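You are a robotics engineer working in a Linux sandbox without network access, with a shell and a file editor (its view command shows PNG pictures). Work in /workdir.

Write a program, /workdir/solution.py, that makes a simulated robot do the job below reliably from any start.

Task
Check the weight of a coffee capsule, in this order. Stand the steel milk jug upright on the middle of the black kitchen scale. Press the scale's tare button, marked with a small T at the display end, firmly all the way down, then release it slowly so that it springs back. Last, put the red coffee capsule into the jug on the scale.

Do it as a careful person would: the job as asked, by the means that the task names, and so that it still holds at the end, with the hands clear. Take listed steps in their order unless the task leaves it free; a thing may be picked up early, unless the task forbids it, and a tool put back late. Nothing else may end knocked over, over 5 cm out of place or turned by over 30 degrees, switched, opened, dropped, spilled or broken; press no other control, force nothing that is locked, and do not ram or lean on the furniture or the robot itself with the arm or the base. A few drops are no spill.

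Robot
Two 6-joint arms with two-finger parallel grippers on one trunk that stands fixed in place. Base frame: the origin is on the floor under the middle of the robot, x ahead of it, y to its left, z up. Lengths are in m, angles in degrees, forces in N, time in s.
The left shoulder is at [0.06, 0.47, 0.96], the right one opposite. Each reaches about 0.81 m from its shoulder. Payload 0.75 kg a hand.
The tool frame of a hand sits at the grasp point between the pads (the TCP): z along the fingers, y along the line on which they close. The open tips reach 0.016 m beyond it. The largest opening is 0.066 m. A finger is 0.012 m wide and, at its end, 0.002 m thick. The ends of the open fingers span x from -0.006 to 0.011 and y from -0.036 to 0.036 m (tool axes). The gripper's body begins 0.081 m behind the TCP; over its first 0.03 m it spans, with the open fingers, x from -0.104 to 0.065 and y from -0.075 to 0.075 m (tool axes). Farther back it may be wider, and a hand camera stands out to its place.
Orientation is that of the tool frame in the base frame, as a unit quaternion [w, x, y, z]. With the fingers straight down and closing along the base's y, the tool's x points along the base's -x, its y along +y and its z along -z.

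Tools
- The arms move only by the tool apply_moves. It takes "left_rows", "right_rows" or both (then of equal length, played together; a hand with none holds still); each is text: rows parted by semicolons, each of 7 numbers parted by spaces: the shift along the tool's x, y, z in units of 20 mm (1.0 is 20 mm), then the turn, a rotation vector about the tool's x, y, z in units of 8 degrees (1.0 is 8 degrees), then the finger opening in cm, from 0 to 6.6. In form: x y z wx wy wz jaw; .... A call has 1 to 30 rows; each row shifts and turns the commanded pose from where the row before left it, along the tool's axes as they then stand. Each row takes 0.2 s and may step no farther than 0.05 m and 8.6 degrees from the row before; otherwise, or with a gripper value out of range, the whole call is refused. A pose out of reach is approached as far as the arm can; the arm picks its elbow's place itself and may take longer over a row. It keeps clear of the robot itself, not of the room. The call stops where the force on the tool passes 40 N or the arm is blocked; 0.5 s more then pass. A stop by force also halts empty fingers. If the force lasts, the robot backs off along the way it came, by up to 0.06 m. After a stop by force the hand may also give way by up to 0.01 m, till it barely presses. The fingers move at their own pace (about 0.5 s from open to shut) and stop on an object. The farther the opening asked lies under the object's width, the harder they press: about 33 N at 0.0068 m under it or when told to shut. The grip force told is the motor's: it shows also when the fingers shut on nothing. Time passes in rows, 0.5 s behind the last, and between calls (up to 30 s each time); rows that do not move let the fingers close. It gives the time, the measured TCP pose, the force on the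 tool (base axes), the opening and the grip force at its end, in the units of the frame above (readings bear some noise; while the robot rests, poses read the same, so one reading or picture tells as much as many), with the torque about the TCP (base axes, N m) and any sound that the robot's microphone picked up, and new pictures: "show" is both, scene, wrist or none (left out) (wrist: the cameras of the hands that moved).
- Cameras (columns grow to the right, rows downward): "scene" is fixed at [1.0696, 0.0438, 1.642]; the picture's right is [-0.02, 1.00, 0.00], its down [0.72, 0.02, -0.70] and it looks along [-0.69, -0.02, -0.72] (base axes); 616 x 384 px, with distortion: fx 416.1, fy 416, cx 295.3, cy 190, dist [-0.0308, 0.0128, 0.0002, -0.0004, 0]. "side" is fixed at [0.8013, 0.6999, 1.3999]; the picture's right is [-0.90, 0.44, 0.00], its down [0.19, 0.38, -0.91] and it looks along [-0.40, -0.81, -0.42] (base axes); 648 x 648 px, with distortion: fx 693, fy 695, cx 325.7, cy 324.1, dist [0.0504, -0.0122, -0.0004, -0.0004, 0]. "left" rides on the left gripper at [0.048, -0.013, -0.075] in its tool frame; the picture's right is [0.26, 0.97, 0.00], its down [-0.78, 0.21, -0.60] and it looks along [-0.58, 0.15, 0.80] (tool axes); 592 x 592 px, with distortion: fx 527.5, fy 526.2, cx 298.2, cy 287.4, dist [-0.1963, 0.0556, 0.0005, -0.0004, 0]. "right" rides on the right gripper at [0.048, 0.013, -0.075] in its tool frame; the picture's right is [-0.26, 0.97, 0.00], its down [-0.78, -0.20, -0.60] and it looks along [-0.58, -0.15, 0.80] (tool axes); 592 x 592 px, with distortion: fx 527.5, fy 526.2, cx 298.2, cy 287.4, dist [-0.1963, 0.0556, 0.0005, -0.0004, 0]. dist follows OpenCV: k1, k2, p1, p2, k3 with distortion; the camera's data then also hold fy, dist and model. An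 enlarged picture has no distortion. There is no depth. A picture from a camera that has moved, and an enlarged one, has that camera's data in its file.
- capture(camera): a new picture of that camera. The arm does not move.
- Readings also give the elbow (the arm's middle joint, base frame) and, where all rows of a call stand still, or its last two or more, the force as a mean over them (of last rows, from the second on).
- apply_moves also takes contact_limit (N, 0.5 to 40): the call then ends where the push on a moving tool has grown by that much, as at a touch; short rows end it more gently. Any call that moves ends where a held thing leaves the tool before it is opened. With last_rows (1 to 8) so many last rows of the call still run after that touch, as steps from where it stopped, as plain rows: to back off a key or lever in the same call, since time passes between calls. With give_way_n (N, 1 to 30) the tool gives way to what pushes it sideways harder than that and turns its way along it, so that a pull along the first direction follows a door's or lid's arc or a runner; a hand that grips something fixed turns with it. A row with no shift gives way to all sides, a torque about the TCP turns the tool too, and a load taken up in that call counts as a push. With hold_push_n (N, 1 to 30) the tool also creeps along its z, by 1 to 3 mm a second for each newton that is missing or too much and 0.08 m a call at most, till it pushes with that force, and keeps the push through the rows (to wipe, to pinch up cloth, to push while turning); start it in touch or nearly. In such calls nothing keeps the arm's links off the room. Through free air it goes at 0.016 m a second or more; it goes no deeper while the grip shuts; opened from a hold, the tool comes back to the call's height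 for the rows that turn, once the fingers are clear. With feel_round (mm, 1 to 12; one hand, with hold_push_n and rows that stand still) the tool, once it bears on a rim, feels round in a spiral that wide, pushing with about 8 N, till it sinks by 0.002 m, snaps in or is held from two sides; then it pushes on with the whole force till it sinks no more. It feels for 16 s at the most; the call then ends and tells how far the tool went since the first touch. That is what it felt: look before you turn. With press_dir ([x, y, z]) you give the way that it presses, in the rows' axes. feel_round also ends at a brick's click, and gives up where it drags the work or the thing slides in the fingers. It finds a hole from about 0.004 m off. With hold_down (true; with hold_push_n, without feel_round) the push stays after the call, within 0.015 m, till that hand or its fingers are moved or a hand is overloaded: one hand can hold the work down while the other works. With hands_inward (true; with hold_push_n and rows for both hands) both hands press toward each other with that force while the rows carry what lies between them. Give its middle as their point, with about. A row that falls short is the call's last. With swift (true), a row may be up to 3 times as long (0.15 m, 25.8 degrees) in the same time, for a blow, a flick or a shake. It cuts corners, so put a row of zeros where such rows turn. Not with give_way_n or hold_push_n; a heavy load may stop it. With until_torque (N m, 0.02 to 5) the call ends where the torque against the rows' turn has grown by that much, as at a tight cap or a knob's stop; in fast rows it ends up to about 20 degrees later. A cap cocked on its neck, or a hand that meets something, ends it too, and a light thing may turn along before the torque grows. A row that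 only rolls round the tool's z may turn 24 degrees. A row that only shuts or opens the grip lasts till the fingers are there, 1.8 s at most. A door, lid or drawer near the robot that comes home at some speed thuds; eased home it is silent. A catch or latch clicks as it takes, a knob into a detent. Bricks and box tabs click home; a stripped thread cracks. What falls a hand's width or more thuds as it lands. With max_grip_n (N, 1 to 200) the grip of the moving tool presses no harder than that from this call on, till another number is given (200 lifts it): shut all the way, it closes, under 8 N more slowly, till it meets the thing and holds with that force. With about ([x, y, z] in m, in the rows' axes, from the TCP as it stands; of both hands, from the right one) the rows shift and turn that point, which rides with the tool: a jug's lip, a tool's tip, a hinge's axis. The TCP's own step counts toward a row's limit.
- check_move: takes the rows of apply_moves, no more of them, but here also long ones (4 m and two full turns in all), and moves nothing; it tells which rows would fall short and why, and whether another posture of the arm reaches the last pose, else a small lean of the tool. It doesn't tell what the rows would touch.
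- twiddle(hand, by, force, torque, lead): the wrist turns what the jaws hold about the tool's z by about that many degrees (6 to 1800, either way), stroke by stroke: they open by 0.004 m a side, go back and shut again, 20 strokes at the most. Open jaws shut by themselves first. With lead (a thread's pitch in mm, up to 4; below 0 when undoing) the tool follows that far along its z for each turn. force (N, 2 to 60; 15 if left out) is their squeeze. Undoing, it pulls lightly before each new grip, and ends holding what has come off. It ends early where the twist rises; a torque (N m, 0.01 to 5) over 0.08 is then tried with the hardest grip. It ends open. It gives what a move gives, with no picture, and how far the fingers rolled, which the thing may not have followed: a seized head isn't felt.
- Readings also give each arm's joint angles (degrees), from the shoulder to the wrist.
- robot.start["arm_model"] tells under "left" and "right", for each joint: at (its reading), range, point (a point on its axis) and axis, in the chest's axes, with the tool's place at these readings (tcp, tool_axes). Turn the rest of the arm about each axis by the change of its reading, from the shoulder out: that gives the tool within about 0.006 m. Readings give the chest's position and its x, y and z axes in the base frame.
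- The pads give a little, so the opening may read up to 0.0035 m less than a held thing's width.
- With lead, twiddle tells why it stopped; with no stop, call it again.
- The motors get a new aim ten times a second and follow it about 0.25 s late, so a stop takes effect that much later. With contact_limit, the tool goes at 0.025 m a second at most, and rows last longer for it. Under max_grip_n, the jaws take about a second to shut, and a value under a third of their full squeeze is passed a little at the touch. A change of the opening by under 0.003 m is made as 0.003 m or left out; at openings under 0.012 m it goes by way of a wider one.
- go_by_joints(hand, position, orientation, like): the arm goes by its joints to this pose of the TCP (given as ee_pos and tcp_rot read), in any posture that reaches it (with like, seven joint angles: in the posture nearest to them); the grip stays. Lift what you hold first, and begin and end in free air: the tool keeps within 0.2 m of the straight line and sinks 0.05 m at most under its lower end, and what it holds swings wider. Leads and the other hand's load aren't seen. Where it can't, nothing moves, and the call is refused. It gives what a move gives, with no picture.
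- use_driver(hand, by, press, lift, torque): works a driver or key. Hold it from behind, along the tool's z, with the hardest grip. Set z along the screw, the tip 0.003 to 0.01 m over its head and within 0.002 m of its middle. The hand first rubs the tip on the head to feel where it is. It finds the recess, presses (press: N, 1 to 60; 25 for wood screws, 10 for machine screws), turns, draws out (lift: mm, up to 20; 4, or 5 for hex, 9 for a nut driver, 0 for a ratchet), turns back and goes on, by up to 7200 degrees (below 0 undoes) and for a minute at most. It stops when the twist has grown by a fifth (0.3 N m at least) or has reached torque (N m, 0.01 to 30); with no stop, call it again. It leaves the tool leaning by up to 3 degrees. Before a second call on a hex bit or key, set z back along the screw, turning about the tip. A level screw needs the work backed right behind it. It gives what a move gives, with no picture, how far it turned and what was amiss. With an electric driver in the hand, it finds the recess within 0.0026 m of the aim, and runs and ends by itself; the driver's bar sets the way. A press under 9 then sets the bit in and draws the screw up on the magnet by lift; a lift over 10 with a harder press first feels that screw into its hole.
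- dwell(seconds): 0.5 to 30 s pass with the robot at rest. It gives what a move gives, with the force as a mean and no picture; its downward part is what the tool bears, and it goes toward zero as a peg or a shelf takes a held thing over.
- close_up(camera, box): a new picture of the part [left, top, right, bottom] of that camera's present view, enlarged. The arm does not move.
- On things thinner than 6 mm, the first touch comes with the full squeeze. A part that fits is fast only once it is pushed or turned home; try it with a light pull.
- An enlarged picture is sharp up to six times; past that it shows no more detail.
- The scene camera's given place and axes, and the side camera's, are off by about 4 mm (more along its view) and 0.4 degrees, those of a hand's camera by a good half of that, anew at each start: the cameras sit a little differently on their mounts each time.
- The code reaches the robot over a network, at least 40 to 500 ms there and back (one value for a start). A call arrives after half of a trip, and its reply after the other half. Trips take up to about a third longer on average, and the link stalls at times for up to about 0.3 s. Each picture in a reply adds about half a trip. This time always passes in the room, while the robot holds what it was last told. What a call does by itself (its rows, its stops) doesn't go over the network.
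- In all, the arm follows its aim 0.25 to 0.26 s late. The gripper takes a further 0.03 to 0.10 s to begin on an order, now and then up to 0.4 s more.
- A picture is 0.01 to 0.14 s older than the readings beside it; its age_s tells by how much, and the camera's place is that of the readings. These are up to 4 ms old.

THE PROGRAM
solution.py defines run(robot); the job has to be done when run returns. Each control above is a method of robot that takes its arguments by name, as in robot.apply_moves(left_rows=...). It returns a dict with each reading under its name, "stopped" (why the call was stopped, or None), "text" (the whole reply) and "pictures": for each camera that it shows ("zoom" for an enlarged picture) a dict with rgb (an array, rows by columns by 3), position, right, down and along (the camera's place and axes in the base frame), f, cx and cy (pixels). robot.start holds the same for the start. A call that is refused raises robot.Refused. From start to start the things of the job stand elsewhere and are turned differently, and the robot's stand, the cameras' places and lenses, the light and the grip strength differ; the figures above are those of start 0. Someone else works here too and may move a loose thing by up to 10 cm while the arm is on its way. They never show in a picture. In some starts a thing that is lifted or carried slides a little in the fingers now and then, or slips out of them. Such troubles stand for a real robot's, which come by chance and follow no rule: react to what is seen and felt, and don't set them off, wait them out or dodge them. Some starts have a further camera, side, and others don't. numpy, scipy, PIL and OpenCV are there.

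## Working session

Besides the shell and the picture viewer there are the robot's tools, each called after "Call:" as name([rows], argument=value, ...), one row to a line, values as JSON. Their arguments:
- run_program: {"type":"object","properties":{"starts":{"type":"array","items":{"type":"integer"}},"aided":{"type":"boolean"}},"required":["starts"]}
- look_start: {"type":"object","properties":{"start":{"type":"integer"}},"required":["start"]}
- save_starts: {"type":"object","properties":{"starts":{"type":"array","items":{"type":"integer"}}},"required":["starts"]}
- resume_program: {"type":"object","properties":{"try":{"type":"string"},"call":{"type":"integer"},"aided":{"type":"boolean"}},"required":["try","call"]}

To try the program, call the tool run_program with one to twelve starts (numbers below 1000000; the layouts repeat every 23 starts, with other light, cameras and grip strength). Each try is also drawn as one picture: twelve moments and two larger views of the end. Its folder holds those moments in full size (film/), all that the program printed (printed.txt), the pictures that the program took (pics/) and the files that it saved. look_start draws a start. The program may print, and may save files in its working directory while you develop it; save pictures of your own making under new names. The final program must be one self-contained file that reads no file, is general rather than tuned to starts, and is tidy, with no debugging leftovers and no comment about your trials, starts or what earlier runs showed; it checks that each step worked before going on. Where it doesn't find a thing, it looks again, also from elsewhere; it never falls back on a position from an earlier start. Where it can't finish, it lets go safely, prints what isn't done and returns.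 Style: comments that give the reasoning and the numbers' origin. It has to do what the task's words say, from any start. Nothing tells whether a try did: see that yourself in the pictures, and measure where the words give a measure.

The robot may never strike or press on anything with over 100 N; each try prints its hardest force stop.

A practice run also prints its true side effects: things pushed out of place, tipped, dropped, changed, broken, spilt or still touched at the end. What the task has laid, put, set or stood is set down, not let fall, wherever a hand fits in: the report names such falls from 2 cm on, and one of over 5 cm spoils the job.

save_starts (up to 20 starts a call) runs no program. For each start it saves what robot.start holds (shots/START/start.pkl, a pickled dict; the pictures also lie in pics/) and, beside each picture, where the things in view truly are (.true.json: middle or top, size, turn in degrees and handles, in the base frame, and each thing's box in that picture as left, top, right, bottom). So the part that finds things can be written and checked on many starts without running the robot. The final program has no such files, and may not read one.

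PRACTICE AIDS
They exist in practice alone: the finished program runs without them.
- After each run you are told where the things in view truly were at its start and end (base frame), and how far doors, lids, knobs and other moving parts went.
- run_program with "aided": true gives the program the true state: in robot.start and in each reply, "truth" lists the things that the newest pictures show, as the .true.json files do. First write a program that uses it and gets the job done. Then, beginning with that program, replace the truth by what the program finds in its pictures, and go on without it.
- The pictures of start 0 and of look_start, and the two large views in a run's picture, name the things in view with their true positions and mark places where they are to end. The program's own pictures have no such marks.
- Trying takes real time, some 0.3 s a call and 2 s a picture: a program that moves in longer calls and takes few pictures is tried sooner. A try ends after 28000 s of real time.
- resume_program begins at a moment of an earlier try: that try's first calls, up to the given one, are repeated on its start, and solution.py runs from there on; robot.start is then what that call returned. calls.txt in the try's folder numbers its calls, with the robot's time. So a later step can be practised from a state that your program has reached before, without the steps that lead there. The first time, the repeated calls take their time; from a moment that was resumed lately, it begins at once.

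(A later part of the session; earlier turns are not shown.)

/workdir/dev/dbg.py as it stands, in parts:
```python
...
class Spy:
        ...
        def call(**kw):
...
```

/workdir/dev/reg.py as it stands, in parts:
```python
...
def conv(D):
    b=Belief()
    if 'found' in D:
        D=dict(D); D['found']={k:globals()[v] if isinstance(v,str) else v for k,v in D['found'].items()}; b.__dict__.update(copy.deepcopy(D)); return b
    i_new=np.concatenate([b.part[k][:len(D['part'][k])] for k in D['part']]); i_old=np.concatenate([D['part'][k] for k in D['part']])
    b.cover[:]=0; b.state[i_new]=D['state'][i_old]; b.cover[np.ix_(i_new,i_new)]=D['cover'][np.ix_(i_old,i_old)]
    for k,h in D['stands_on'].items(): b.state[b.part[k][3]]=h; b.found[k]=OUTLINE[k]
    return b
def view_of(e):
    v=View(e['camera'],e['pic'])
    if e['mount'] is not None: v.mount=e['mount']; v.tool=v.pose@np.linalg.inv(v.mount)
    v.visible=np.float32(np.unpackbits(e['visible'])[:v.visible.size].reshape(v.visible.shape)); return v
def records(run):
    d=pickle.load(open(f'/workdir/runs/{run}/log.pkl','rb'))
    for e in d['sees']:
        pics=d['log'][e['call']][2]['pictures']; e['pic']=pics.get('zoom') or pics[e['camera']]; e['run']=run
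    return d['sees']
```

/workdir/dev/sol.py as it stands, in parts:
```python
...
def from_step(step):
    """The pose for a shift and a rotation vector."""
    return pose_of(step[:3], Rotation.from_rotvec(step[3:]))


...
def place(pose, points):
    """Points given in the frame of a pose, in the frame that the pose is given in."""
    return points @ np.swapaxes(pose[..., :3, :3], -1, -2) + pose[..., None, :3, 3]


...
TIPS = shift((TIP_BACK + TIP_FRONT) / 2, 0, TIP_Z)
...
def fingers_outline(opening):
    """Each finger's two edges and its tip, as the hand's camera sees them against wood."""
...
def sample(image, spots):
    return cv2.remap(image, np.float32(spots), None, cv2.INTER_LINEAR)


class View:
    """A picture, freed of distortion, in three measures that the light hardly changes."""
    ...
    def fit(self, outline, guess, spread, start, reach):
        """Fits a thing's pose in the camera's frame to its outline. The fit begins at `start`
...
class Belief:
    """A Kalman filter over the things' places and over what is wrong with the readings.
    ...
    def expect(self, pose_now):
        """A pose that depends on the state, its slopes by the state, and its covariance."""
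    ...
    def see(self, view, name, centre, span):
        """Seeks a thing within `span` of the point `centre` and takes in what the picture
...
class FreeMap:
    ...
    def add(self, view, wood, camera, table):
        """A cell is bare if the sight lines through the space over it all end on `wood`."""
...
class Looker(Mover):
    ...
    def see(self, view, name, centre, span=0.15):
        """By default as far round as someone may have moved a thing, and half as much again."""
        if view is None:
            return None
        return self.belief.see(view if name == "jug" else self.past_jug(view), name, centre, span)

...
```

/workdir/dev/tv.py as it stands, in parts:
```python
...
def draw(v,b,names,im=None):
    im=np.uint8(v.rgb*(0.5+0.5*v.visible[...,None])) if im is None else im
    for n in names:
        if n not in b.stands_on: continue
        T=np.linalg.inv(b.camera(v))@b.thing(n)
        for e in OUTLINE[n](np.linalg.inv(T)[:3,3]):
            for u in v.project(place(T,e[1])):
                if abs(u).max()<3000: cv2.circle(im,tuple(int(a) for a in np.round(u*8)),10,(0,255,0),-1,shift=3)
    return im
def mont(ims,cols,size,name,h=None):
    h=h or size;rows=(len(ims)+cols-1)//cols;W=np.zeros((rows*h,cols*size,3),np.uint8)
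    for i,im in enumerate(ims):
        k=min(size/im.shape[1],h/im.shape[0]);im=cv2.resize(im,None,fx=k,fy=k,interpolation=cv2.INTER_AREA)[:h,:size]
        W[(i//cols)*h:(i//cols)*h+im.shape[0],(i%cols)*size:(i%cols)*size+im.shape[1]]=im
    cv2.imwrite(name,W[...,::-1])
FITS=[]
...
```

```bash
cd /workdir; cat runs/018_start21/debug.txt | cut -c1-190
```

```text
 #4 SEE scene scale moved 0.98/1.0 0.32/1.0 0.36/1.0 ..4 max 0.98/1.0 scale z0 tilt0 chg [598.3 102.2   0.3] err [-11.7   9.2   0.3] table 890.4
 #6 SEE scene jug moved 0.91/1.0 0.27/1.0 0.15/1.0 ..4 max 0.91/1.0 jug_o z0 tilt0 chg [415.  -71.4 -67.9] err [-10.4   5.4   0.1] table 890.6
 #8 SEE scene capsule moved 0.98/1.0 capsu z0 tilt0 chg [617.6 -66.7   0.2] err [-8.4  7.3  0.2] table 891.0
PLAN #10 jug c3.3 left lean30 bend37 roll24 gap 48 -> [568.7 135.1 909. ] yaw -60
  #11 t25 left to [ 463.  165. 1082.] miss [0.3 0.5 2.6] bend 45 open 66.0 F [-16.4, 14.1, -11.1]
 #12 SEE left scale there 0.22/0.8 0.88/0.8 0.31/0.9 ..6 max 0.88/0.8  chg [ 8.8 -5.3  0. ] err [-1.6  3.8  0.3] table 892.6
  #13 t28 left to [ 374.   -7. 1042.] miss [ 0.9 -0.5  4.1] bend 41 open 66.0 F [-13.9, 20.6, -8.8]
 #14 SEE left jug there 0.80/1.0  chg [ 2.9 -2.   0.2] err [ 1.1 -1.5  0.2] table 893.8
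PLAN #14 jug c3.9 left lean30 bend28 roll22 gap 48 -> [580.  127.7 911.8] yaw -45
  #15 t31 left to [ 392.  -57. 1000.] miss [0.6 0.6 2.1] bend 32 open 66.0 F [-16.2, 23.1, -8.7]
 #16 SEE left jug there 0.89/0.9  chg [ 2.   0.3 -0.2] err [ 3.1 -1.3 -0. ] table 894.3
  #18 t34 left to [395. -80. 959.] miss [ 1.  -0.7  1.9] bend 27 open 36.0 F [-17.1, 26.2, -5.9]
  #19 t35 left to [395. -80. 959.] miss [-0.  -1.5  3.8] bend 26 open 36.0 F [-7.6, 9.7, -6.7]
  #20 t36 left to [395. -80. 959.] miss [ 1.  -0.1  0.9] bend 27 open 36.0 F [18.3, -26.3, 6.4]
GRASP #21 jug opening 5.2
  #22 t39 left to [ 394.  -79. 1013.] miss [-0.4 -0.6 -7. ] bend 27 open 5.2 F [6.5, -9.1, -4.6]
  #23 t43 left to [ 548.  112. 1013.] miss [-2.   1.1 -7.7] bend 46 open 5.2 F [24.9, -17.1, 5.5]
  #24 t44 left to [549. 112. 991.] miss [-2.6  1.9 -3.5] bend 45 open 5.2 F [-22.3, 13.7, -9.1]
  #25 t46 left to [550. 111. 972.] miss [ 1.3 -0.8  5.9] bend 45 open 5.2 F [-22.3, 13.9, -3.6]
 #26 SEE scene scale there 0.99/0.8  chg [-0.1  0.4  0.1] err [3.4 1.5 0.1] table 894.3
  #28 t49 left to [ 537.  131. 1020.] miss [-2.   0.1  1.6] bend 47 open 36.2 F [21.8, -14.3, 5.3]
  #29 t50 left to [ 532.  133. 1052.] miss [-1.2  1.  -3.6] bend 47 open 36.2 F [2.1, -1.6, -6.7]
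  #30 t54 left to [ 292.  473. 1149.] miss [-0.  -1.8  3. ] bend 77 open 36.2 F [11.4, -0.4, 9.2]
PLAN #32 jug c1.5 left lean45 bend65 roll16 gap 68 -> [631.5  94.1 912.3] yaw -45
  #33 t58 left to [ 474.  166. 1080.] miss [0.3 0.  0.5] bend 35 open 36.2 F [-19.4, 15.3, -12.2]
 #35 SEE left scale there 0.90/0.7  chg [ 0.9 -0.4 -0. ] err [4.4 0.7 0. ] table 895.0
  #36 t61 left to [ 506.  169. 1073.] miss [-0.  -0.2 -0.7] bend 36 open 66.0 F [2.9, -3.5, 8.4]
 #37 SEE left jug there 0.78/1.0  chg [1.3 1.2 3.9] err [ 5.5 -2.6  0.2] table 894.9
PLAN #37 jug c1.2 left lean45 bend64 roll8 gap 68 -> [632.   93.4 912.9] yaw -45
  #38 t64 left to [ 535.  126. 1012.] miss [ 1.2  2.4 -2.9] bend 70 open 66.0 F [17.2, -14.0, 2.9]
 #39 SEE left jug there 0.80/0.8  chg [ 0.7 -0.8 -0.2] err [ 6.2 -3.4 -0. ] table 894.8
  #41 t67 left to [561. 101. 977.] miss [0.6 1.2 2.1] bend 64 open 36.0 F [-15.6, 11.7, -2.5]
  #42 t68 left to [561. 101. 977.] miss [0.3 0.3 1.5] bend 64 open 36.0 F [-16.8, 13.5, -3.0]
GRASP #43 jug opening 7.6
  #44 t70 left to [608.  68. 979.] miss [-1.9  1.3  1. ] bend 40 open 7.6 F [-23.8, 15.4, -5.5]
  #45 t71 left to [609.  68. 972.] miss [-0.4  0.3  8. ] bend 39 open 7.6 F [-23.1, 15.5, -0.1]
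 #46 SEE scene scale there 1.00/0.8  chg [0.1 0.3 0. ] err [ 5.1 -0.  -0.1] table 894.8
  #48 t74 left to [ 584.   93. 1011.] miss [-0.  -0.8 -4. ] bend 49 open 35.6 F [22.2, -15.3, 2.4]
  #49 t75 left to [ 580.   95. 1052.] miss [-1.4  2.2 -4.7] bend 49 open 35.6 F [11.6, -8.0, -1.4]
  #50 t77 left to [ 548.  141. 1057.] miss [ 0.8 -1.8 -0.8] bend 37 open 35.6 F [-20.9, 15.2, -11.8]
 #52 SEE left jug there 0.62/1.0 0.85/1.0 0.15/0.8 ..53 max 0.86/1.0  chg [-7.5  4.5 10.4] err [ 6.8 -3.2  0.4] table 894.5
  #53 t86 left to [ 463.  172. 1067.] miss [-0.   2.3  0.5] bend 53 open 66.0 F [13.0, -7.7, 2.7]
 #54 SEE left scale there 0.85/0.7  chg [ 0.2 -0.1  0. ] err [ 6.3 -1.2 -0.1] table 894.7
JUG_SEEN_CENTRED #54 False [-9.5  5.9]
  #55 t87 left to [ 463.  174. 1067.] miss [-1.3  0.5 -0. ] bend 53 open 66.0 F [4.8, -3.6, -1.9]
  #56 t90 left to [ 290.  473. 1150.] miss [ 0.7 -2.3  3.3] bend 77 open 66.0 F [11.4, -0.9, 8.1]
PLAN #58 jug c1.7 left lean45 bend43 roll-14 gap 68 -> [634.3  91.8 912.7] yaw -30
  #59 t94 left to [ 463.  172. 1066.] miss [1.8 0.4 1.4] bend 52 open 66.0 F [-16.3, 12.9, -9.1]
 #60 SEE left scale there 0.84/0.7  chg [ 0.2 -0.1  0. ] err [ 6.5 -1.3 -0.1] table 895.0
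  #61 t96 left to [ 540.  146. 1058.] miss [1.1 0.8 0.3] bend 41 open 66.0 F [-15.5, 10.5, -6.1]
 #62 SEE left jug there 0.85/1.0  chg [ 0.4 -0.1  0. ] err [ 7.5 -3.5  0.4] table 895.0
PLAN #62 jug c1.3 left lean45 bend43 roll-13 gap 68 -> [634.5  91.6 913. ] yaw -30
  #63 t98 left to [ 612.  149. 1015.] miss [1.6 0.5 0.4] bend 52 open 66.0 F [2.7, -2.9, 5.7]
 #64 SEE left jug there 0.86/0.6  chg [ 0.3 -0.2 -0.1] err [ 7.9 -3.7  0.3] table 895.2
  #66 t101 left to [644. 133. 978.] miss [-2.2  1.6  3.2] bend 44 open 36.0 F [-20.6, 13.2, -3.0]
  #67 t102 left to [644. 133. 978.] miss [-0.   0.6  1.8] bend 42 open 36.0 F [-21.2, 15.5, -2.1]
GRASP #68 jug opening 7.8
  #69 t104 left to [651. 130. 981.] miss [-0.5  1.1 -0.2] bend 38 open 7.6 F [-23.6, 17.1, -3.8]
  #70 t106 left to [651. 130. 974.] miss [-0.3  0.7  6.7] bend 38 open 7.6 F [-15.4, 11.4, 2.7]
 #71 SEE scene scale there 0.98/0.8  chg [0.1 0.2 0. ] err [ 6.8 -1.3 -0.1] table 895.1
  #73 t109 left to [ 619.  142. 1011.] miss [-0.1  0.2 -7.8] bend 48 open 35.6 F [23.4, -14.6, 2.6]
  #74 t110 left to [ 615.  145. 1049.] miss [-1. -0. -5.] bend 48 open 35.6 F [16.2, -9.3, 1.3]
  #75 t112 left to [ 549.  139. 1058.] miss [ 0.6 -1.8 -2.6] bend 35 open 35.6 F [-22.0, 16.6, -12.4]
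 #77 SEE left jug there 0.83/1.0  chg [-7.7  6.2 -6.7] err [ 8.8 -3.7  0.1] table 894.8
  #78 t114 left to [ 464.  171. 1067.] miss [ 1.2 -1.6  1. ] bend 51 open 65.6 F [18.2, -12.5, 8.5]
 #79 SEE left scale there 0.86/0.7  chg [ 0.1 -0.  -0. ] err [ 7.7 -2.3 -0.2] table 894.7
JUG_SEEN_CENTRED #79 False [-8.4  6.8]
  #80 t116 left to [ 465.  169. 1068.] miss [-1.2  0.6 -0.2] bend 52 open 65.6 F [17.3, -12.5, 5.5]
  #81 t119 left to [ 289.  473. 1150.] miss [-1.7 -0.6  2.8] bend 77 open 65.6 F [11.9, -1.5, 10.0]
PLAN #83 jug c1.8 left lean50 bend48 roll-2 gap 68 -> [635.7  90.7 912.7] yaw -45
  #84 t124 left to [ 463.  171. 1067.] miss [-0.7  0.5 -1.3] bend 52 open 65.6 F [-15.4, 12.2, -8.5]
 #85 SEE left scale there 0.86/0.7  chg [ 0.1 -0.1  0. ] err [ 7.7 -2.3 -0.2] table 894.9
  #86 t126 left to [ 541.  145. 1058.] miss [ 1.3 -0.1 -1.4] bend 41 open 65.6 F [-20.5, 13.3, -9.6]
 #87 SEE left jug there 0.85/1.0  chg [-0.1  0.1  0. ] err [ 9.1 -3.9  0.2] table 894.9
PLAN #87 jug c1.4 left lean50 bend48 roll-2 gap 68 -> [635.7  90.6 912.9] yaw -45
  #88 t128 left to [ 578.   92. 1010.] miss [-0.2  1.1  2.4] bend 59 open 65.6 F [17.7, -12.8, 3.9]
 #89 SEE left jug there 0.70/0.9  chg [ 0.2 -0.2  0. ] err [ 9.4 -4.1  0.2] table 894.7
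  #91 t131 left to [609.  68. 978.] miss [ 1.  -2.  20.1] bend 48 open 35.6 F [-17.8, 13.8, 3.3]
  #92 t132 left to [609.  68. 978.] miss [ 0.9 -2.  19.9] bend 48 open 35.4 F [0.6, -1.3, 14.9]
  #93 t133 left to [609.  68. 978.] miss [ 1.  -1.7 19.9] bend 48 open 35.2 F [-5.6, 2.3, 16.4]
  #94 t134 left to [609.  68. 978.] miss [ 1.  -1.2 19.8] bend 48 open 35.2 F [5.7, -5.5, 23.8]
TROUBLE something holds the left hand back
  #95 t136 left to [ 607.   70. 1045.] miss [ -1.8   3.3 -25.6] bend 48 open 35.6 F [21.7, -18.1, 4.9]
  #96 t140 left to [ 289.  473. 1151.] miss [ 1.7  0.8 -1.8] bend 77 open 35.6 F [11.9, 0.3, 8.6]
PLAN #98 jug c1.8 left lean50 bend48 roll-2 gap 68 -> [635.9  90.4 912.7] yaw -45
  #99 t144 left to [ 464.  170. 1067.] miss [  2.7  -0.1 -16.9] bend 52 open 35.6 F [-15.2, 12.8, -8.8]
 #101 SEE left scale there 0.87/0.7  chg [ 0. -0. -0.] err [ 7.9 -2.5 -0.2] table 894.8
  #102 t147 left to [ 541.  145. 1058.] miss [  1.4  -0.6 -15.4] bend 41 open 65.6 F [-20.0, 13.0, -7.2]
 #103 SEE left jug moved 0.02/1.0 0.83/1.0 0.12/1.0 ..53 max 0.86/1.0 jug_o z18 tilt0 chg [ 20.6 -17.   -2.9] err [ 8.5 -3.9  0.2] table 894.8
  #104 t153 left to [ 558.  131. 1049.] miss [-1.3  1.  -1.6] bend 43 open 65.6 F [25.2, -17.0, 9.6]
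 #105 SEE left jug there 0.86/1.0  chg [-0. -0.  0.] err [ 8.5 -4.   0.3] table 894.8
PLAN #105 jug c1.7 left lean50 bend36 roll23 gap 68 -> [635.9  90.4 912.8] yaw -45
  #106 t155 left to [ 595.   82. 1010.] miss [ 0.3  1.  -7.7] bend 49 open 65.6 F [3.7, -3.1, 7.7]
 #107 SEE left jug there 0.64/0.8 0.22/0.7 0.07/0.5 ..52 max 0.64/0.8  chg [ 0.3 -0.2  0.1] err [ 4.5 -1.4  1.4] table 894.7
  #109 t163 left to [621.  53. 979.] miss [-2.3  0.8 -6.9] bend 36 open 36.4 F [-24.7, 15.6, -4.7]
  #110 t164 left to [621.  53. 979.] miss [2.2 0.  0.4] bend 35 open 36.2 F [-12.7, 7.2, -4.5]
  #111 t164 left to [621.  53. 979.] miss [-0.5  1.7 -2.1] bend 36 open 36.4 F [28.0, -18.5, 2.2]
  #112 t165 left to [621.  53. 979.] miss [-0.3 -0.2 -3.6] bend 35 open 36.4 F [-26.4, 17.6, -6.8]
  #115 t169 left to [ 595.   79. 1008.] miss [ 2.1 -0.9  2.5] bend 47 open 36.0 F [25.2, -16.4, 4.5]
TROUBLE the fingers missed the jug
  #116 t170 left to [ 594.   80. 1045.] miss [ 1.   0.7 -2. ] bend 47 open 36.0 F [12.5, -6.8, -2.1]
  #117 t174 left to [ 289.  473. 1151.] miss [-0.1 -0.   4.8] bend 76 open 36.0 F [11.0, 0.1, 9.7]
PLAN #119 jug c2.2 left lean50 bend36 roll23 gap 68 -> [636.   90.2 912.7] yaw -30
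  #120 t179 left to [ 464.  170. 1068.] miss [ 1.1 -2.7 -3.1] bend 50 open 36.0 F [-16.9, 12.9, -8.7]
 #122 SEE left scale there 0.84/0.7  chg [ 0.1 -0.   0. ] err [ 8.1 -2.7 -0.2] table 894.6
  #123 t182 left to [ 558.  131. 1050.] miss [-0.5 -0.7 -2.7] bend 42 open 66.0 F [-20.1, 12.7, -8.9]
 #124 SEE left jug None 0.00/0.0 0.16/1.0 0.13/0.9 ..6 max 0.16/1.0  chg [0. 0. 0.] err [-25.4  22.6 -10.6] table 894.6
  #125 t184 left to [ 473.  172. 1126.] miss [-0.4  1.   1.7] bend 49 open 66.0 F [17.5, -11.6, 9.3]
 #126 SEE left jug moved 0.00/0.0 0.88/1.0 0.46/1.0 ..6 max 0.88/1.0 jug_o z18 tilt0 chg [ 33.8 -26.5  10.8] err [ 8.4 -4.   0.1] table 894.5
  #127 t187 left to [ 589.  107. 1039.] miss [-0.7 -1.5  0.5] bend 35 open 66.0 F [-22.2, 15.6, -9.2]
 #128 SEE left jug there 0.71/1.0  chg [ 0.9 -1.2 -0.1] err [ 9.3 -5.2  0.1] table 894.1
PLAN #128 none
TROUBLE neither hand has a safe way to move the jug
  #129 t189 left to [ 587.  106. 1051.] miss [ 3.3 -1.9 -2.1] bend 33 open 66.0 F [-2.6, 0.9, -10.1]
  #130 t193 left to [ 288.  473. 1151.] miss [-3.7 -0.8  5.5] bend 77 open 66.0 F [10.8, -1.4, 9.7]
PLAN #132 none
  #133 t197 left to [ 464.  170. 1068.] miss [ 0.9 -1.1  1. ] bend 51 open 66.0 F [-15.5, 13.7, -9.4]
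 #134 SEE left scale there 0.88/0.8  chg [ 0. -0. -0.] err [ 8.7 -3.1 -0.2] table 894.2
  #135 t199 left to [ 587.  106. 1030.] miss [ 1.   0.8 -1.5] bend 48 open 66.0 F [-20.1, 14.3, -5.8]
 #136 SEE left jug there 0.56/1.0 0.10/1.0 0.12/1.0 ..5 max 0.56/1.0  chg [-0.1 -0.1 -0. ] err [ 8.9 -4.8  0.1] table 894.2
PLAN #136 none
TROUBLE neither hand has a safe way to move the jug
  #137 t202 left to [ 586.  109. 1051.] miss [ 2.  -0.8 -0.9] bend 48 open 66.0 F [-1.9, -0.8, -7.9]
  #138 t206 left to [ 289.  472. 1151.] miss [-2.5 -0.6  1.7] bend 77 open 66.0 F [12.6, -1.5, 9.7]
PLAN #140 none
  #141 t210 left to [ 464.  170. 1068.] miss [ 0.9 -0.8 -2.1] bend 51 open 66.0 F [-15.4, 12.5, -9.5]
 #142 SEE left scale there 0.87/0.8  chg [ 0. -0. -0.] err [ 8.7 -3.1 -0.2] table 894.3
  #143 t212 left to [ 587.  106. 1030.] miss [0.1 2.  0.3] bend 48 open 66.0 F [-18.5, 13.5, -6.5]
 #144 SEE left jug there 0.59/1.0 0.09/1.0 0.12/1.0 ..5 max 0.59/1.0  chg [ 0.1 -0.1  0. ] err [ 8.9 -4.9  0.1] table 894.3
PLAN #144 none
TROUBLE neither hand has a safe way to move the jug
  #145 t215 left to [ 585.  110. 1053.] miss [ 2.2  1.1 -1.5] bend 48 open 66.0 F [8.1, -7.4, -2.6]
  #146 t218 left to [ 289.  472. 1151.] miss [-0.1 -0.1  0.7] bend 77 open 66.0 F [11.4, -2.4, 9.6]
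PLAN #148 none
  #149 t222 left to [ 465.  170. 1068.] miss [ 0.6  1.2 -1.5] bend 52 open 66.0 F [-15.8, 12.5, -8.9]
 #150 SEE left scale there 0.86/0.8  chg [ 0. -0.  0.] err [ 8.7 -3.1 -0.2] table 894.3
  #151 t225 left to [ 587.  106. 1030.] miss [1.  1.7 1. ] bend 48 open 66.0 F [-15.3, 9.3, -3.1]
 #152 SEE left jug there 0.62/1.0 0.08/1.0 0.13/1.0 ..5 max 0.62/1.0  chg [-0.  0.  0.] err [ 8.9 -4.8  0.1] table 894.3
PLAN #152 none
TROUBLE neither hand has a safe way to move the jug
  #153 t228 left to [ 586.  109. 1054.] miss [ 2.1 -0.6 -3.3] bend 48 open 66.0 F [-1.7, 0.5, -8.4]
  #154 t231 left to [ 289.  472. 1151.] miss [1.5 1.1 0.8] bend 77 open 66.0 F [11.5, -0.4, 9.3]
END clock 231.4 calls 155
```

View /workdir/runs/018_start21/film.png

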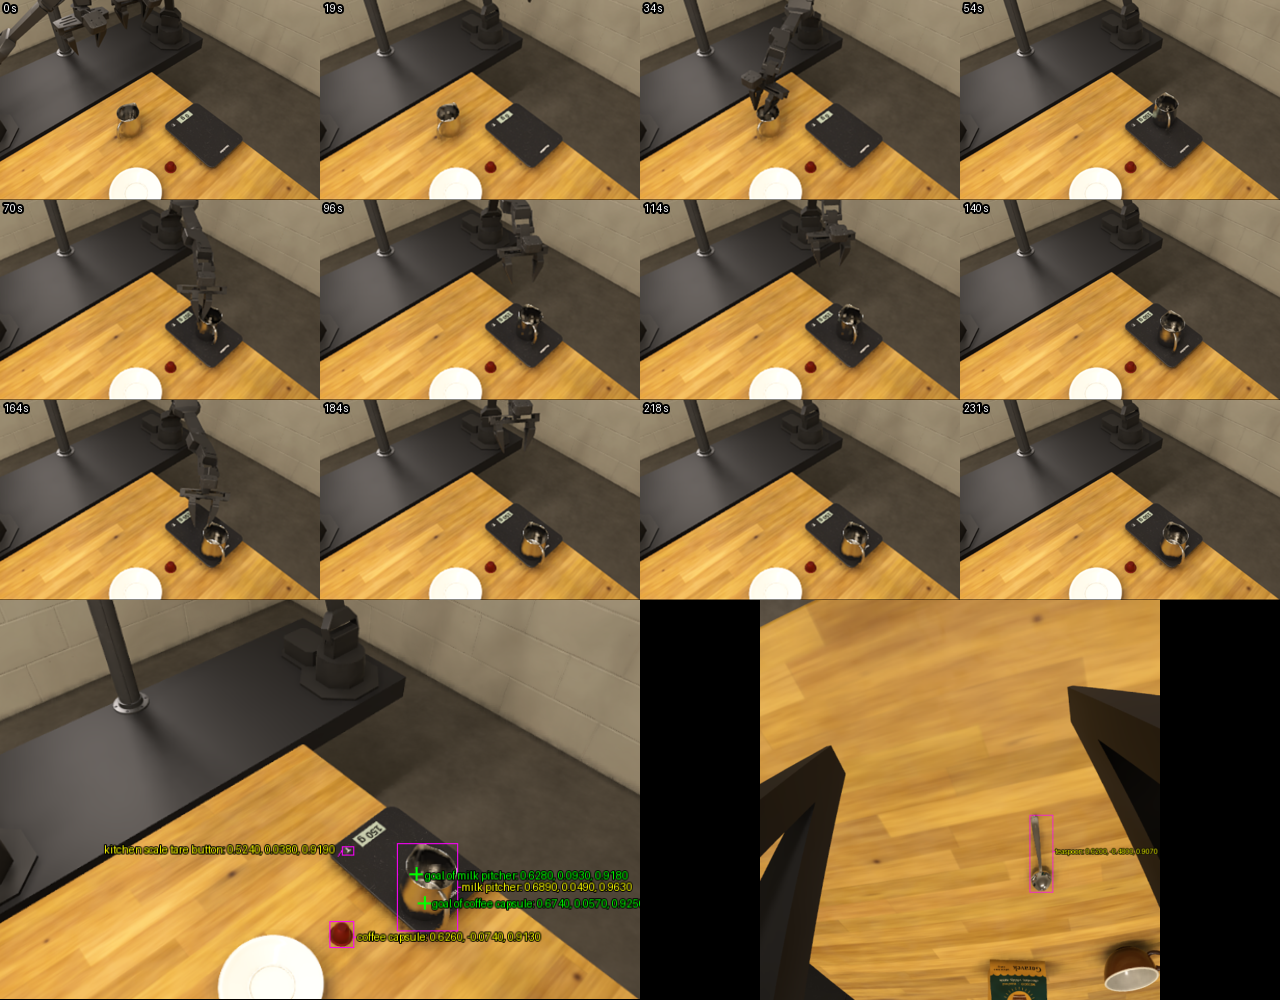

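```bash
cd /workdir; cat dev/reg.py dev/rs.py; ls runs/018_start21/pics | tr '\n' ' '; sed -n 88,96p runs/018_start21/calls.txt | cut -c1-400
```

```text
# regression over recorded sightings: python3 reg.py name  -> table of supports and errors
from tv import *
import glob,os
def conv(D):
    b=Belief()
    if 'found' in D:
        D=dict(D); D['found']={k:globals()[v] if isinstance(v,str) else v for k,v in D['found'].items()}; b.__dict__.update(copy.deepcopy(D)); return b
    i_new=np.concatenate([b.part[k][:len(D['part'][k])] for k in D['part']]); i_old=np.concatenate([D['part'][k] for k in D['part']])
    b.cover[:]=0; b.state[i_new]=D['state'][i_old]; b.cover[np.ix_(i_new,i_new)]=D['cover'][np.ix_(i_old,i_old)]
    for k,h in D['stands_on'].items(): b.state[b.part[k][3]]=h; b.found[k]=OUTLINE[k]
    return b
def view_of(e):
    v=View(e['camera'],e['pic'])
    if e['mount'] is not None: v.mount=e['mount']; v.tool=v.pose@np.linalg.inv(v.mount)
    v.visible=np.float32(np.unpackbits(e['visible'])[:v.visible.size].reshape(v.visible.shape)); return v
def records(run):
    d=pickle.load(open(f'/workdir/runs/{run}/log.pkl','rb'))
    for e in d['sees']:
        pics=d['log'][e['call']][2]['pictures']; e['pic']=pics.get('zoom') or pics[e['camera']]; e['run']=run
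    return d['sees']
# replay SEE calls: python3 dev/rs.py out cols size run:call[,call] ...
from tv import *
def load(run): return pickle.load(open(f'/workdir/runs/{run}/log.pkl','rb'))
def rebuild(d,e,key='pre'):
    pics=d['log'][e['call']][2]['pictures']; p=pics.get('zoom') or pics[e['camera']]
    v=View(e['camera'],p)
    if e['mount'] is not None: v.mount=e['mount']; v.tool=v.pose@np.linalg.inv(v.mount)
    v.visible=np.float32(np.unpackbits(e['visible'])[:v.visible.size].reshape(v.visible.shape))
    b=Belief(); b.__dict__.update(copy.deepcopy(e[key])); return v,b
if __name__=='__main__':
    ims=[]
    for a in sys.argv[4:]:
        run,calls=a.split(':'); d=load(run)
        for c in map(int,calls.split(',')):
            for e in d['sees']:
                if e['call']==c:
                    v,b=rebuild(d,e); FITS.clear(); r=b.see(v,e['name'],e['centre'],e['span']); print(run,c,e['name'],e['ok'],'now',r,FITS)
                    im=draw(v,b,[e['name']]); cv2.putText(im,f'{run} {c} {r}',(10,25),0,.8,(0,255,255),2); ims.append(im)
    mont(ims,int(sys.argv[2]),int(sys.argv[3]),sys.argv[1])
000_left.json 000_left.png 000_right.json 000_right.png 000_scene.json 000_scene.png 000_side.json 000_side.png 003_scene.json 003_scene.png 004_zoom.json 004_zoom.png 005_scene.json 005_scene.png 006_zoom.json 006_zoom.png 008_scene.json 008_scene.png 009_zoom.json 009_zoom.png 010_scene.json 010_scene.png 011_side.json 011_side.png 013_left.json 013_left.png 016_left.json 016_left.png 018_left.json 018_left.png 030_zoom.json 030_zoom.png 036_scene.json 036_scene.png 037_side.json 037_side.png 041_left.json 041_left.png 043_left.json 043_left.png 045_left.json 045_left.png 054_zoom.json 054_zoom.png 061_left.json 061_left.png 064_left.json 064_left.png 067_scene.json 067_scene.png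 068_side.json 068_side.png 070_left.json 070_left.png 073_left.json 073_left.png 075_left.json 075_left.png 083_zoom.json 083_zoom.png 090_left.json 090_left.png 093_left.json 093_left.png 096_scene.json 096_scene.png 097_side.json 097_side.png 099_left.json 099_left.png 102_left.json 102_left.png 104_left.json 104_left.png 113_scene.json 113_scene.png 114_side.json 114_side.png 117_left.json 117_left.png 119_left.json 119_left.png 122_left.json 122_left.png 125_left.json 125_left.png 138_scene.json 138_scene.png 139_side.json 139_side.png 142_left.json 142_left.png 144_left.json 144_left.png 147_left.json 147_left.png 149_left.json 149_left.png 152_scene.json 152_scene.png 153_side.json 153_side.png 155_left.json 155_left.png 157_left.json 157_left.png 161_scene.json 161_scene.png 162_side.json 162_side.png 164_left.json 164_left.png 166_left.json 166_left.png 170_scene.json 170_scene.png 171_side.json 171_side.png 173_left.json 173_left.png 175_left.json 175_left.png 88 127.8 s apply_moves
89 127.9 s capture
90 129.2 s apply_moves
91 130.9 s apply_moves
92 132.0 s apply_moves
93 133.0 s apply_moves
94 134.1 s apply_moves
95 135.7 s apply_moves
96 139.8 s apply_moves
```

```bash
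cd /workdir; sed -i 's/if n not in b.stands_on: continue/if n not in b.found: continue/; s/for e in OUTLINE\[n\](np.linalg.inv(T)\[:3,3\]):/for e in b.found[n](np.linalg.inv(T)[:3,3]):/' dev/tv.py
cat > dev/rs.py <<'EOF'
# replay SEE calls: python3 dev/rs.py out cols size run:call[,call] ...
from reg import *
if __name__=='__main__':
    ims=[]
    for a in sys.argv[4:]:
        run,calls=a.split(':'); R=records(run)
        for c in map(int,calls.split(',')):
            for e in R:
                if e['call']==c:
                    v,b=view_of(e),conv(e['pre']); FITS.clear(); r=b.see(v,e['name'],e['centre'],e['span']); print(run,c,e['name'],e['ok'],'now',r,FITS[:6])
                    im=draw(v,b,[e['name']]); cv2.putText(im,f'{run} {c} {r}',(10,25),0,.8,(0,255,255),2); ims.append(im)
    mont(ims,int(sys.argv[2]),int(sys.argv[3]),sys.argv[1])
EOF
OMP_NUM_THREADS=1 python3 dev/rs.py dev/m0.png 3 600 018_start21:39,64,89,103,107,128; ls runs/018_start21/film
```

```text
018_start21 39 jug there now there [(0.8, 0.85)]
018_start21 64 jug there now there [(0.86, 0.62)]
018_start21 89 jug there now there [(0.7, 0.89)]
018_start21 103 jug moved now moved [(0.02, 1.0), (0.83, 1.0), (0.12, 0.98), (0.13, 1.0), (0.19, 0.88), (0.45, 1.0)]
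018_start21 107 jug there now there [(0.64, 0.78), (0.22, 0.73), (0.07, 0.52), (0.0, 0.0), (0.11, 0.54), (0.0, 0.0)]
018_start21 128 jug there now there [(0.71, 1.0)]
00_0s.png
01_19s.png
02_34s.png
03_54s.png
04_70s.png
05_96s.png
06_114s.png
07_140s.png
08_164s.png
09_184s.png
10_218s.png
11_231s.png
```

View /workdir/dev/m0.png

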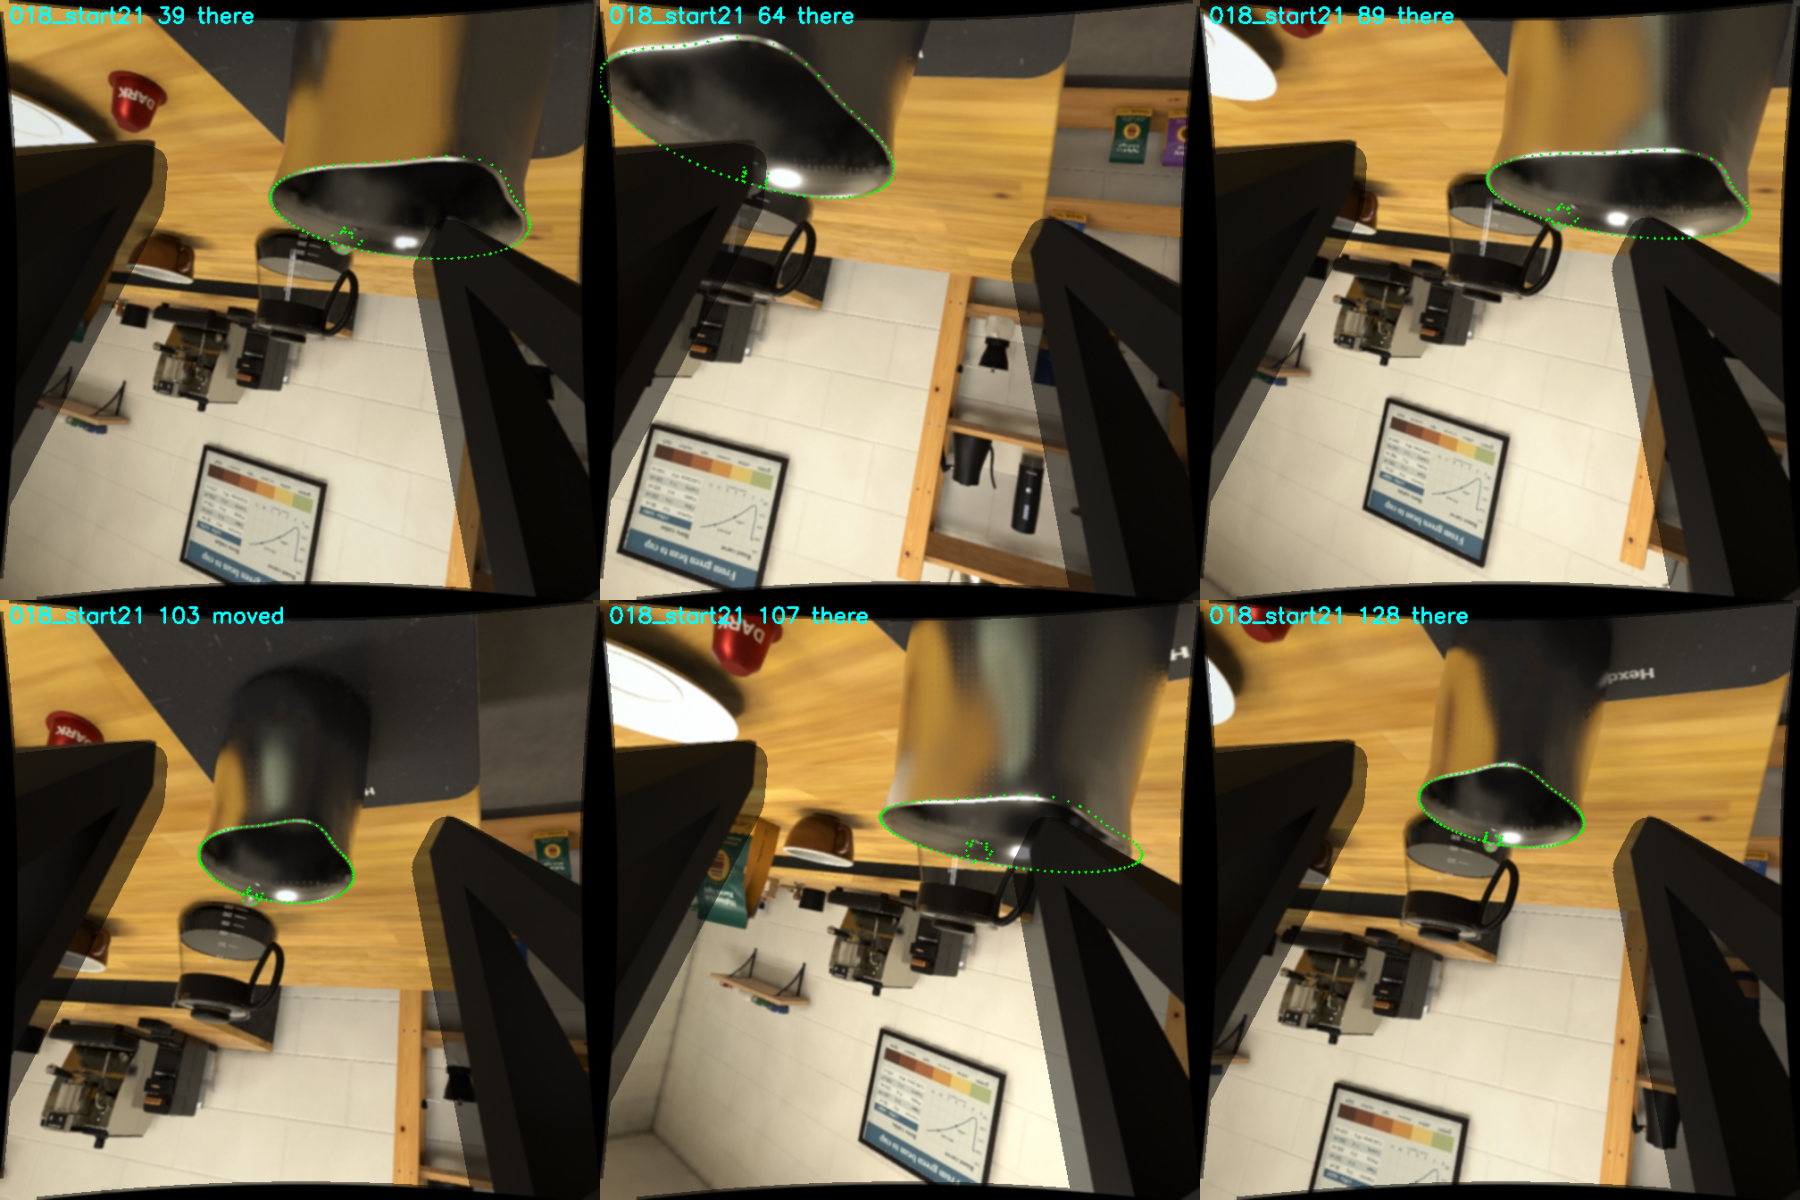

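```bash
cd /workdir; cat > dev/r_fing.py <<'EOF'
from reg import *
import sol
def test(v,opening):
    b=Belief(); FITS.clear()
    guess, slopes, spread = b.expect(lambda: np.linalg.inv(v.mount @ from_step(b[f"{v.camera} camera"])))
    spread += np.diag(b.SIGHTING / 10) ** 2
    step,info,sup,share=v.fit(lambda eye: sol.fingers_outline(opening), guess, spread, guess, 0.005)
    T=guess@from_step(step); tip=place(T,TIPS[None,:3,3])[0]; tip0=place(guess,TIPS[None,:3,3])[0]
    return sup,guess[:3,:3].T@(tip-tip0)*1000
_fo=sol.fingers_outline
_es=View.edge_strength
def es(s,cue,lines):
    if cue=='fing':
        def step(im):
            x=sample(im,lines); return x[:,2:]-x[:,:-2]
        return np.maximum(step(s.yellow),float(sys.argv[2])*step(s.light))
    return _es(s,cue,lines)
View.edge_strength=es
for run in sorted(glob.glob('runs/'+sys.argv[1]+'*')):
    d=pickle.load(open(run+'/log.pkl','rb')); print(run)
    R=[e for e in records(run[5:]) if e['camera']=='left']; seen=set()
    for e in R:
        if e['call'] in seen: continue
        seen.add(e['call'])
        if len(seen)>6: break
        op=[r for n,k,r in d['log'][:e['call']+1] if 'left_opening' in r][-1]['left_opening']
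        v=View('left',e['pic']); v.mount=e['mount']
        sol.fingers_outline=_fo; a=test(v,op)
        sol.fingers_outline=lambda o:[('fing',*x[1:]) for x in _fo(o)]; b=test(v,op)
        print('  ',e['call'],'%.1f'%(op*1000),'wood %.2f'%a[0],a[1].round(1),' light %.2f'%b[0],b[1].round(1))
EOF
OMP_NUM_THREADS=1 timeout 500 python3 -u dev/r_fing.py 018 0.7
```

```text
runs/018_start0
   29 65.9 wood 1.00 [-1.4  0.8  2.6]  light 1.00 [-1.4  0.8  2.7]
   31 65.9 wood 0.96 [-1.4  0.8  2.7]  light 1.00 [-1.4  0.8  2.7]
   33 65.9 wood 0.73 [-1.4  0.8  2.7]  light 0.96 [-1.5  0.8  2.7]
   51 65.5 wood 0.98 [-1.4  0.8  2.7]  light 1.00 [-1.4  0.8  2.7]
   53 65.5 wood 0.98 [-1.4  0.8  2.7]  light 0.98 [-1.4  0.8  2.7]
   55 65.5 wood 0.33 [-1.   1.1  0.8]  light 0.84 [-1.5  0.7  2.8]
runs/018_start1
   12 66.0 wood 0.55 [-1.9  0.4  2.9]  light 0.82 [-2.1  0.6  3.4]
   14 66.0 wood 0.82 [-2.1  0.7  2.7]  light 1.00 [-2.1  0.7  3.1]
   16 66.0 wood 0.59 [ 0.5 -2.  -2.8]  light 0.65 [-1.1 -0.5  0.3]
   34 66.0 wood 0.76 [-2.   0.6  3.4]  light 0.86 [-2.1  0.7  3.3]
   36 66.0 wood 0.92 [-2.   0.7  3.1]  light 0.98 [-2.1  0.7  3.2]
   38 66.0 wood 0.64 [-1.9  0.6  3.1]  light 0.94 [-2.1  0.7  3.2]
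runs/018_start11
   12 65.9 wood 0.00 [ 0.1  1.2 -0.7]  light 0.34 [ 1.9 -2.3 -0.9]
   14 65.9 wood 0.40 [ 3.6 -1.7 -0.9]  light 0.38 [ 3.1 -1.8 -0.5]
   16 65.9 wood 0.00 [ 0.1 -0.1 -0.2]  light 0.00 [-0.   0.6 -0.6]
   34 65.9 wood 0.38 [ 3.3 -1.8 -0.5]  light 0.30 [ 2.1 -2.3 -0.7]
   36 65.9 wood 0.00 [ 0.1 -0.3 -0.3]  light 0.30 [ 1.9 -2.2 -0.7]
   42 65.9 wood 0.04 [ 0.7 -1.5 -0.7]  light 0.28 [ 1.9 -2.3 -0.8]
runs/018_start13
   12 66.1 wood 0.86 [-1.4 -0.3  3.3]  light 0.96 [-1.4 -0.3  3.4]
   14 66.1 wood 0.94 [-1.4 -0.3  3.3]  light 1.00 [-1.4 -0.3  3.4]
   16 66.1 wood 0.69 [-1.4 -0.3  3.3]  light 0.92 [-1.4 -0.3  3.6]
   30 66.1 wood 0.94 [-1.4 -0.3  3.4]  light 0.98 [-1.4 -0.3  3.5]
   32 66.1 wood 0.82 [-1.4 -0.3  3.3]  light 0.96 [-1.4 -0.3  3.4]
   34 66.1 wood 0.50 [0.1 0.4 0.1]  light 0.52 [ 0.4  0.5 -0.2]
runs/018_start14
   29 66.1 wood 0.65 [-0.4 -2.2  1. ]  light 0.85 [-0.4 -2.2  1.1]
   31 66.1 wood 0.81 [-0.3 -2.1  0.8]  light 0.85 [-0.3 -2.1  0.8]
   33 66.1 wood 0.83 [-0.4 -2.2  1. ]  light 0.94 [-0.4 -2.1  1. ]
   50 65.8 wood 0.71 [-0.2 -2.2  0.7]  light 0.88 [-0.3 -2.2  0.8]
   52 65.8 wood 0.92 [-0.2 -2.1  0.6]  light 0.98 [-0.2 -2.1  0.7]
   54 65.8 wood 0.31 [-0.2 -2.   0.1]  light 0.96 [-0.2 -2.1  0.6]
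runs/018_start15
   30 66.0 wood 0.96 [ 2.3  0.9 -0.2]  light 0.98 [ 2.2  0.9 -0.2]
   32 66.0 wood 1.00 [ 2.3  0.9 -0.3]  light 1.00 [ 2.3  0.9 -0.2]
   34 66.0 wood 0.77 [ 2.2  0.9 -0.1]  light 0.91 [ 2.2  0.9 -0.2]
   51 66.0 wood 1.00 [ 2.2  0.9 -0.1]  light 1.00 [ 2.2  0.9 -0. ]
   53 66.0 wood 0.91 [ 2.2  1.  -0.1]  light 0.94 [ 2.2  1.  -0. ]
   55 66.0 wood 0.53 [ 2.3  1.  -0.4]  light 0.96 [ 2.2  1.  -0. ]
runs/018_start17
   30 66.0 wood 0.70 [ 2.5 -1.4 -0.4]  light 0.85 [ 2.5 -1.4 -0.4]
   32 66.0 wood 1.00 [ 2.6 -1.4 -0.6]  light 1.00 [ 2.5 -1.4 -0.5]
   34 66.0 wood 0.79 [ 2.6 -1.4 -0.2]  light 0.89 [ 2.6 -1.4 -0.4]
   48 65.5 wood 0.98 [ 2.6 -1.4 -0.6]  light 0.98 [ 2.6 -1.4 -0.6]
   50 65.5 wood 0.89 [ 2.6 -1.4 -0.7]  light 0.98 [ 2.6 -1.4 -0.6]
   52 65.5 wood 0.60 [ 2.7 -1.5 -0. ]  light 0.66 [ 2.7 -1.5 -0. ]
runs/018_start18
   12 66.1 wood 0.94 [-1.   2.  -1.2]  light 1.00 [-0.9  1.9 -1.3]
   14 66.1 wood 0.68 [-1.   1.9 -1. ]  light 1.00 [-1.   1.9 -1.2]
   16 66.1 wood 0.41 [ 2.7 -0.7 -1.6]  light 0.83 [-1.   2.  -0.9]
   22 66.1 wood 0.94 [-1.   1.9 -1.2]  light 0.96 [-1.   1.9 -1.2]
   24 66.1 wood 0.51 [-1.   1.9 -0.9]  light 0.87 [-1.   2.  -1.2]
   26 66.1 wood 0.58 [-0.8  1.9 -0.3]  light 1.00 [-1.   1.9 -1.2]
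runs/018_start2
   47 66.0 wood 0.53 [-0.7 -1.6  1.2]  light 0.57 [-0.7 -1.6  1.3]
   49 66.0 wood 0.53 [-0.8 -1.6  0.6]  light 0.53 [-0.7 -1.6  1.1]
   51 66.0 wood 0.44 [ 2.1 -0.5  0.3]  light 0.44 [ 2.1 -0.5  0.3]
   77 66.0 wood 0.47 [-0.8 -1.6  1. ]  light 0.57 [-0.8 -1.6  1. ]
   79 66.0 wood 0.43 [-0.8 -1.6  0.6]  light 0.41 [-0.8 -1.6  0.6]
   81 66.0 wood 0.54 [-1.  -1.6  0.1]  light 0.54 [-1.  -1.6  0.1]
runs/018_start21
   12 66.0 wood 0.43 [1.  1.1 0.7]  light 0.63 [0.3 0.9 1.6]
   14 66.0 wood 0.53 [0.5 1.  1.4]  light 0.51 [0.6 1.  1.3]
   16 66.0 wood 0.53 [1.  1.2 0.8]  light 0.47 [0.1 0.9 1.5]
   35 66.0 wood 0.43 [1.  1.1 0.7]  light 0.48 [0.1 0.9 1. ]
   37 66.0 wood 0.47 [1.  1.1 0.7]  light 0.61 [0.3 0.9 1.6]
   39 66.0 wood 0.40 [0.  0.9 0.7]  light 0.50 [0.  0.9 1.1]
runs/018_start22
   12 66.0 wood 0.56 [1.9 0.4 0.5]  light 0.90 [0.9 1.7 3.7]
   14 66.0 wood 0.80 [0.9 1.7 3.5]  light 0.98 [1.  1.7 3.4]
   16 66.0 wood 0.24 [-0.   1.7  0.4]  light 0.94 [0.9 1.7 3.3]
   30 65.6 wood 1.00 [0.9 1.7 3.3]  light 1.00 [0.9 1.7 3.4]
   32 65.6 wood 0.56 [1.9 0.5 0.6]  light 0.88 [0.9 1.7 3.5]
   34 65.6 wood 0.47 [0.  1.6 0.1]  light 0.47 [0.  1.6 0.2]
runs/018_start8
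   29 65.9 wood 0.92 [-1.6  1.1  3.5]  light 1.00 [-1.6  1.1  3.5]
   31 65.9 wood 0.92 [-1.6  1.1  3.4]  light 1.00 [-1.6  1.1  3.5]
   33 65.9 wood 0.66 [-1.8  1.1  3.3]  light 0.94 [-1.6  1.1  3.5]
   52 65.5 wood 1.00 [-1.6  1.1  3.5]  light 1.00 [-1.6  1.1  3.5]
   54 65.5 wood 0.90 [-1.6  1.1  3.5]  light 0.98 [-1.6  1.1  3.6]
   56 65.5 wood 0.72 [-1.6  1.1  3.7]  light 0.92 [-1.6  1.1  3.5]
```

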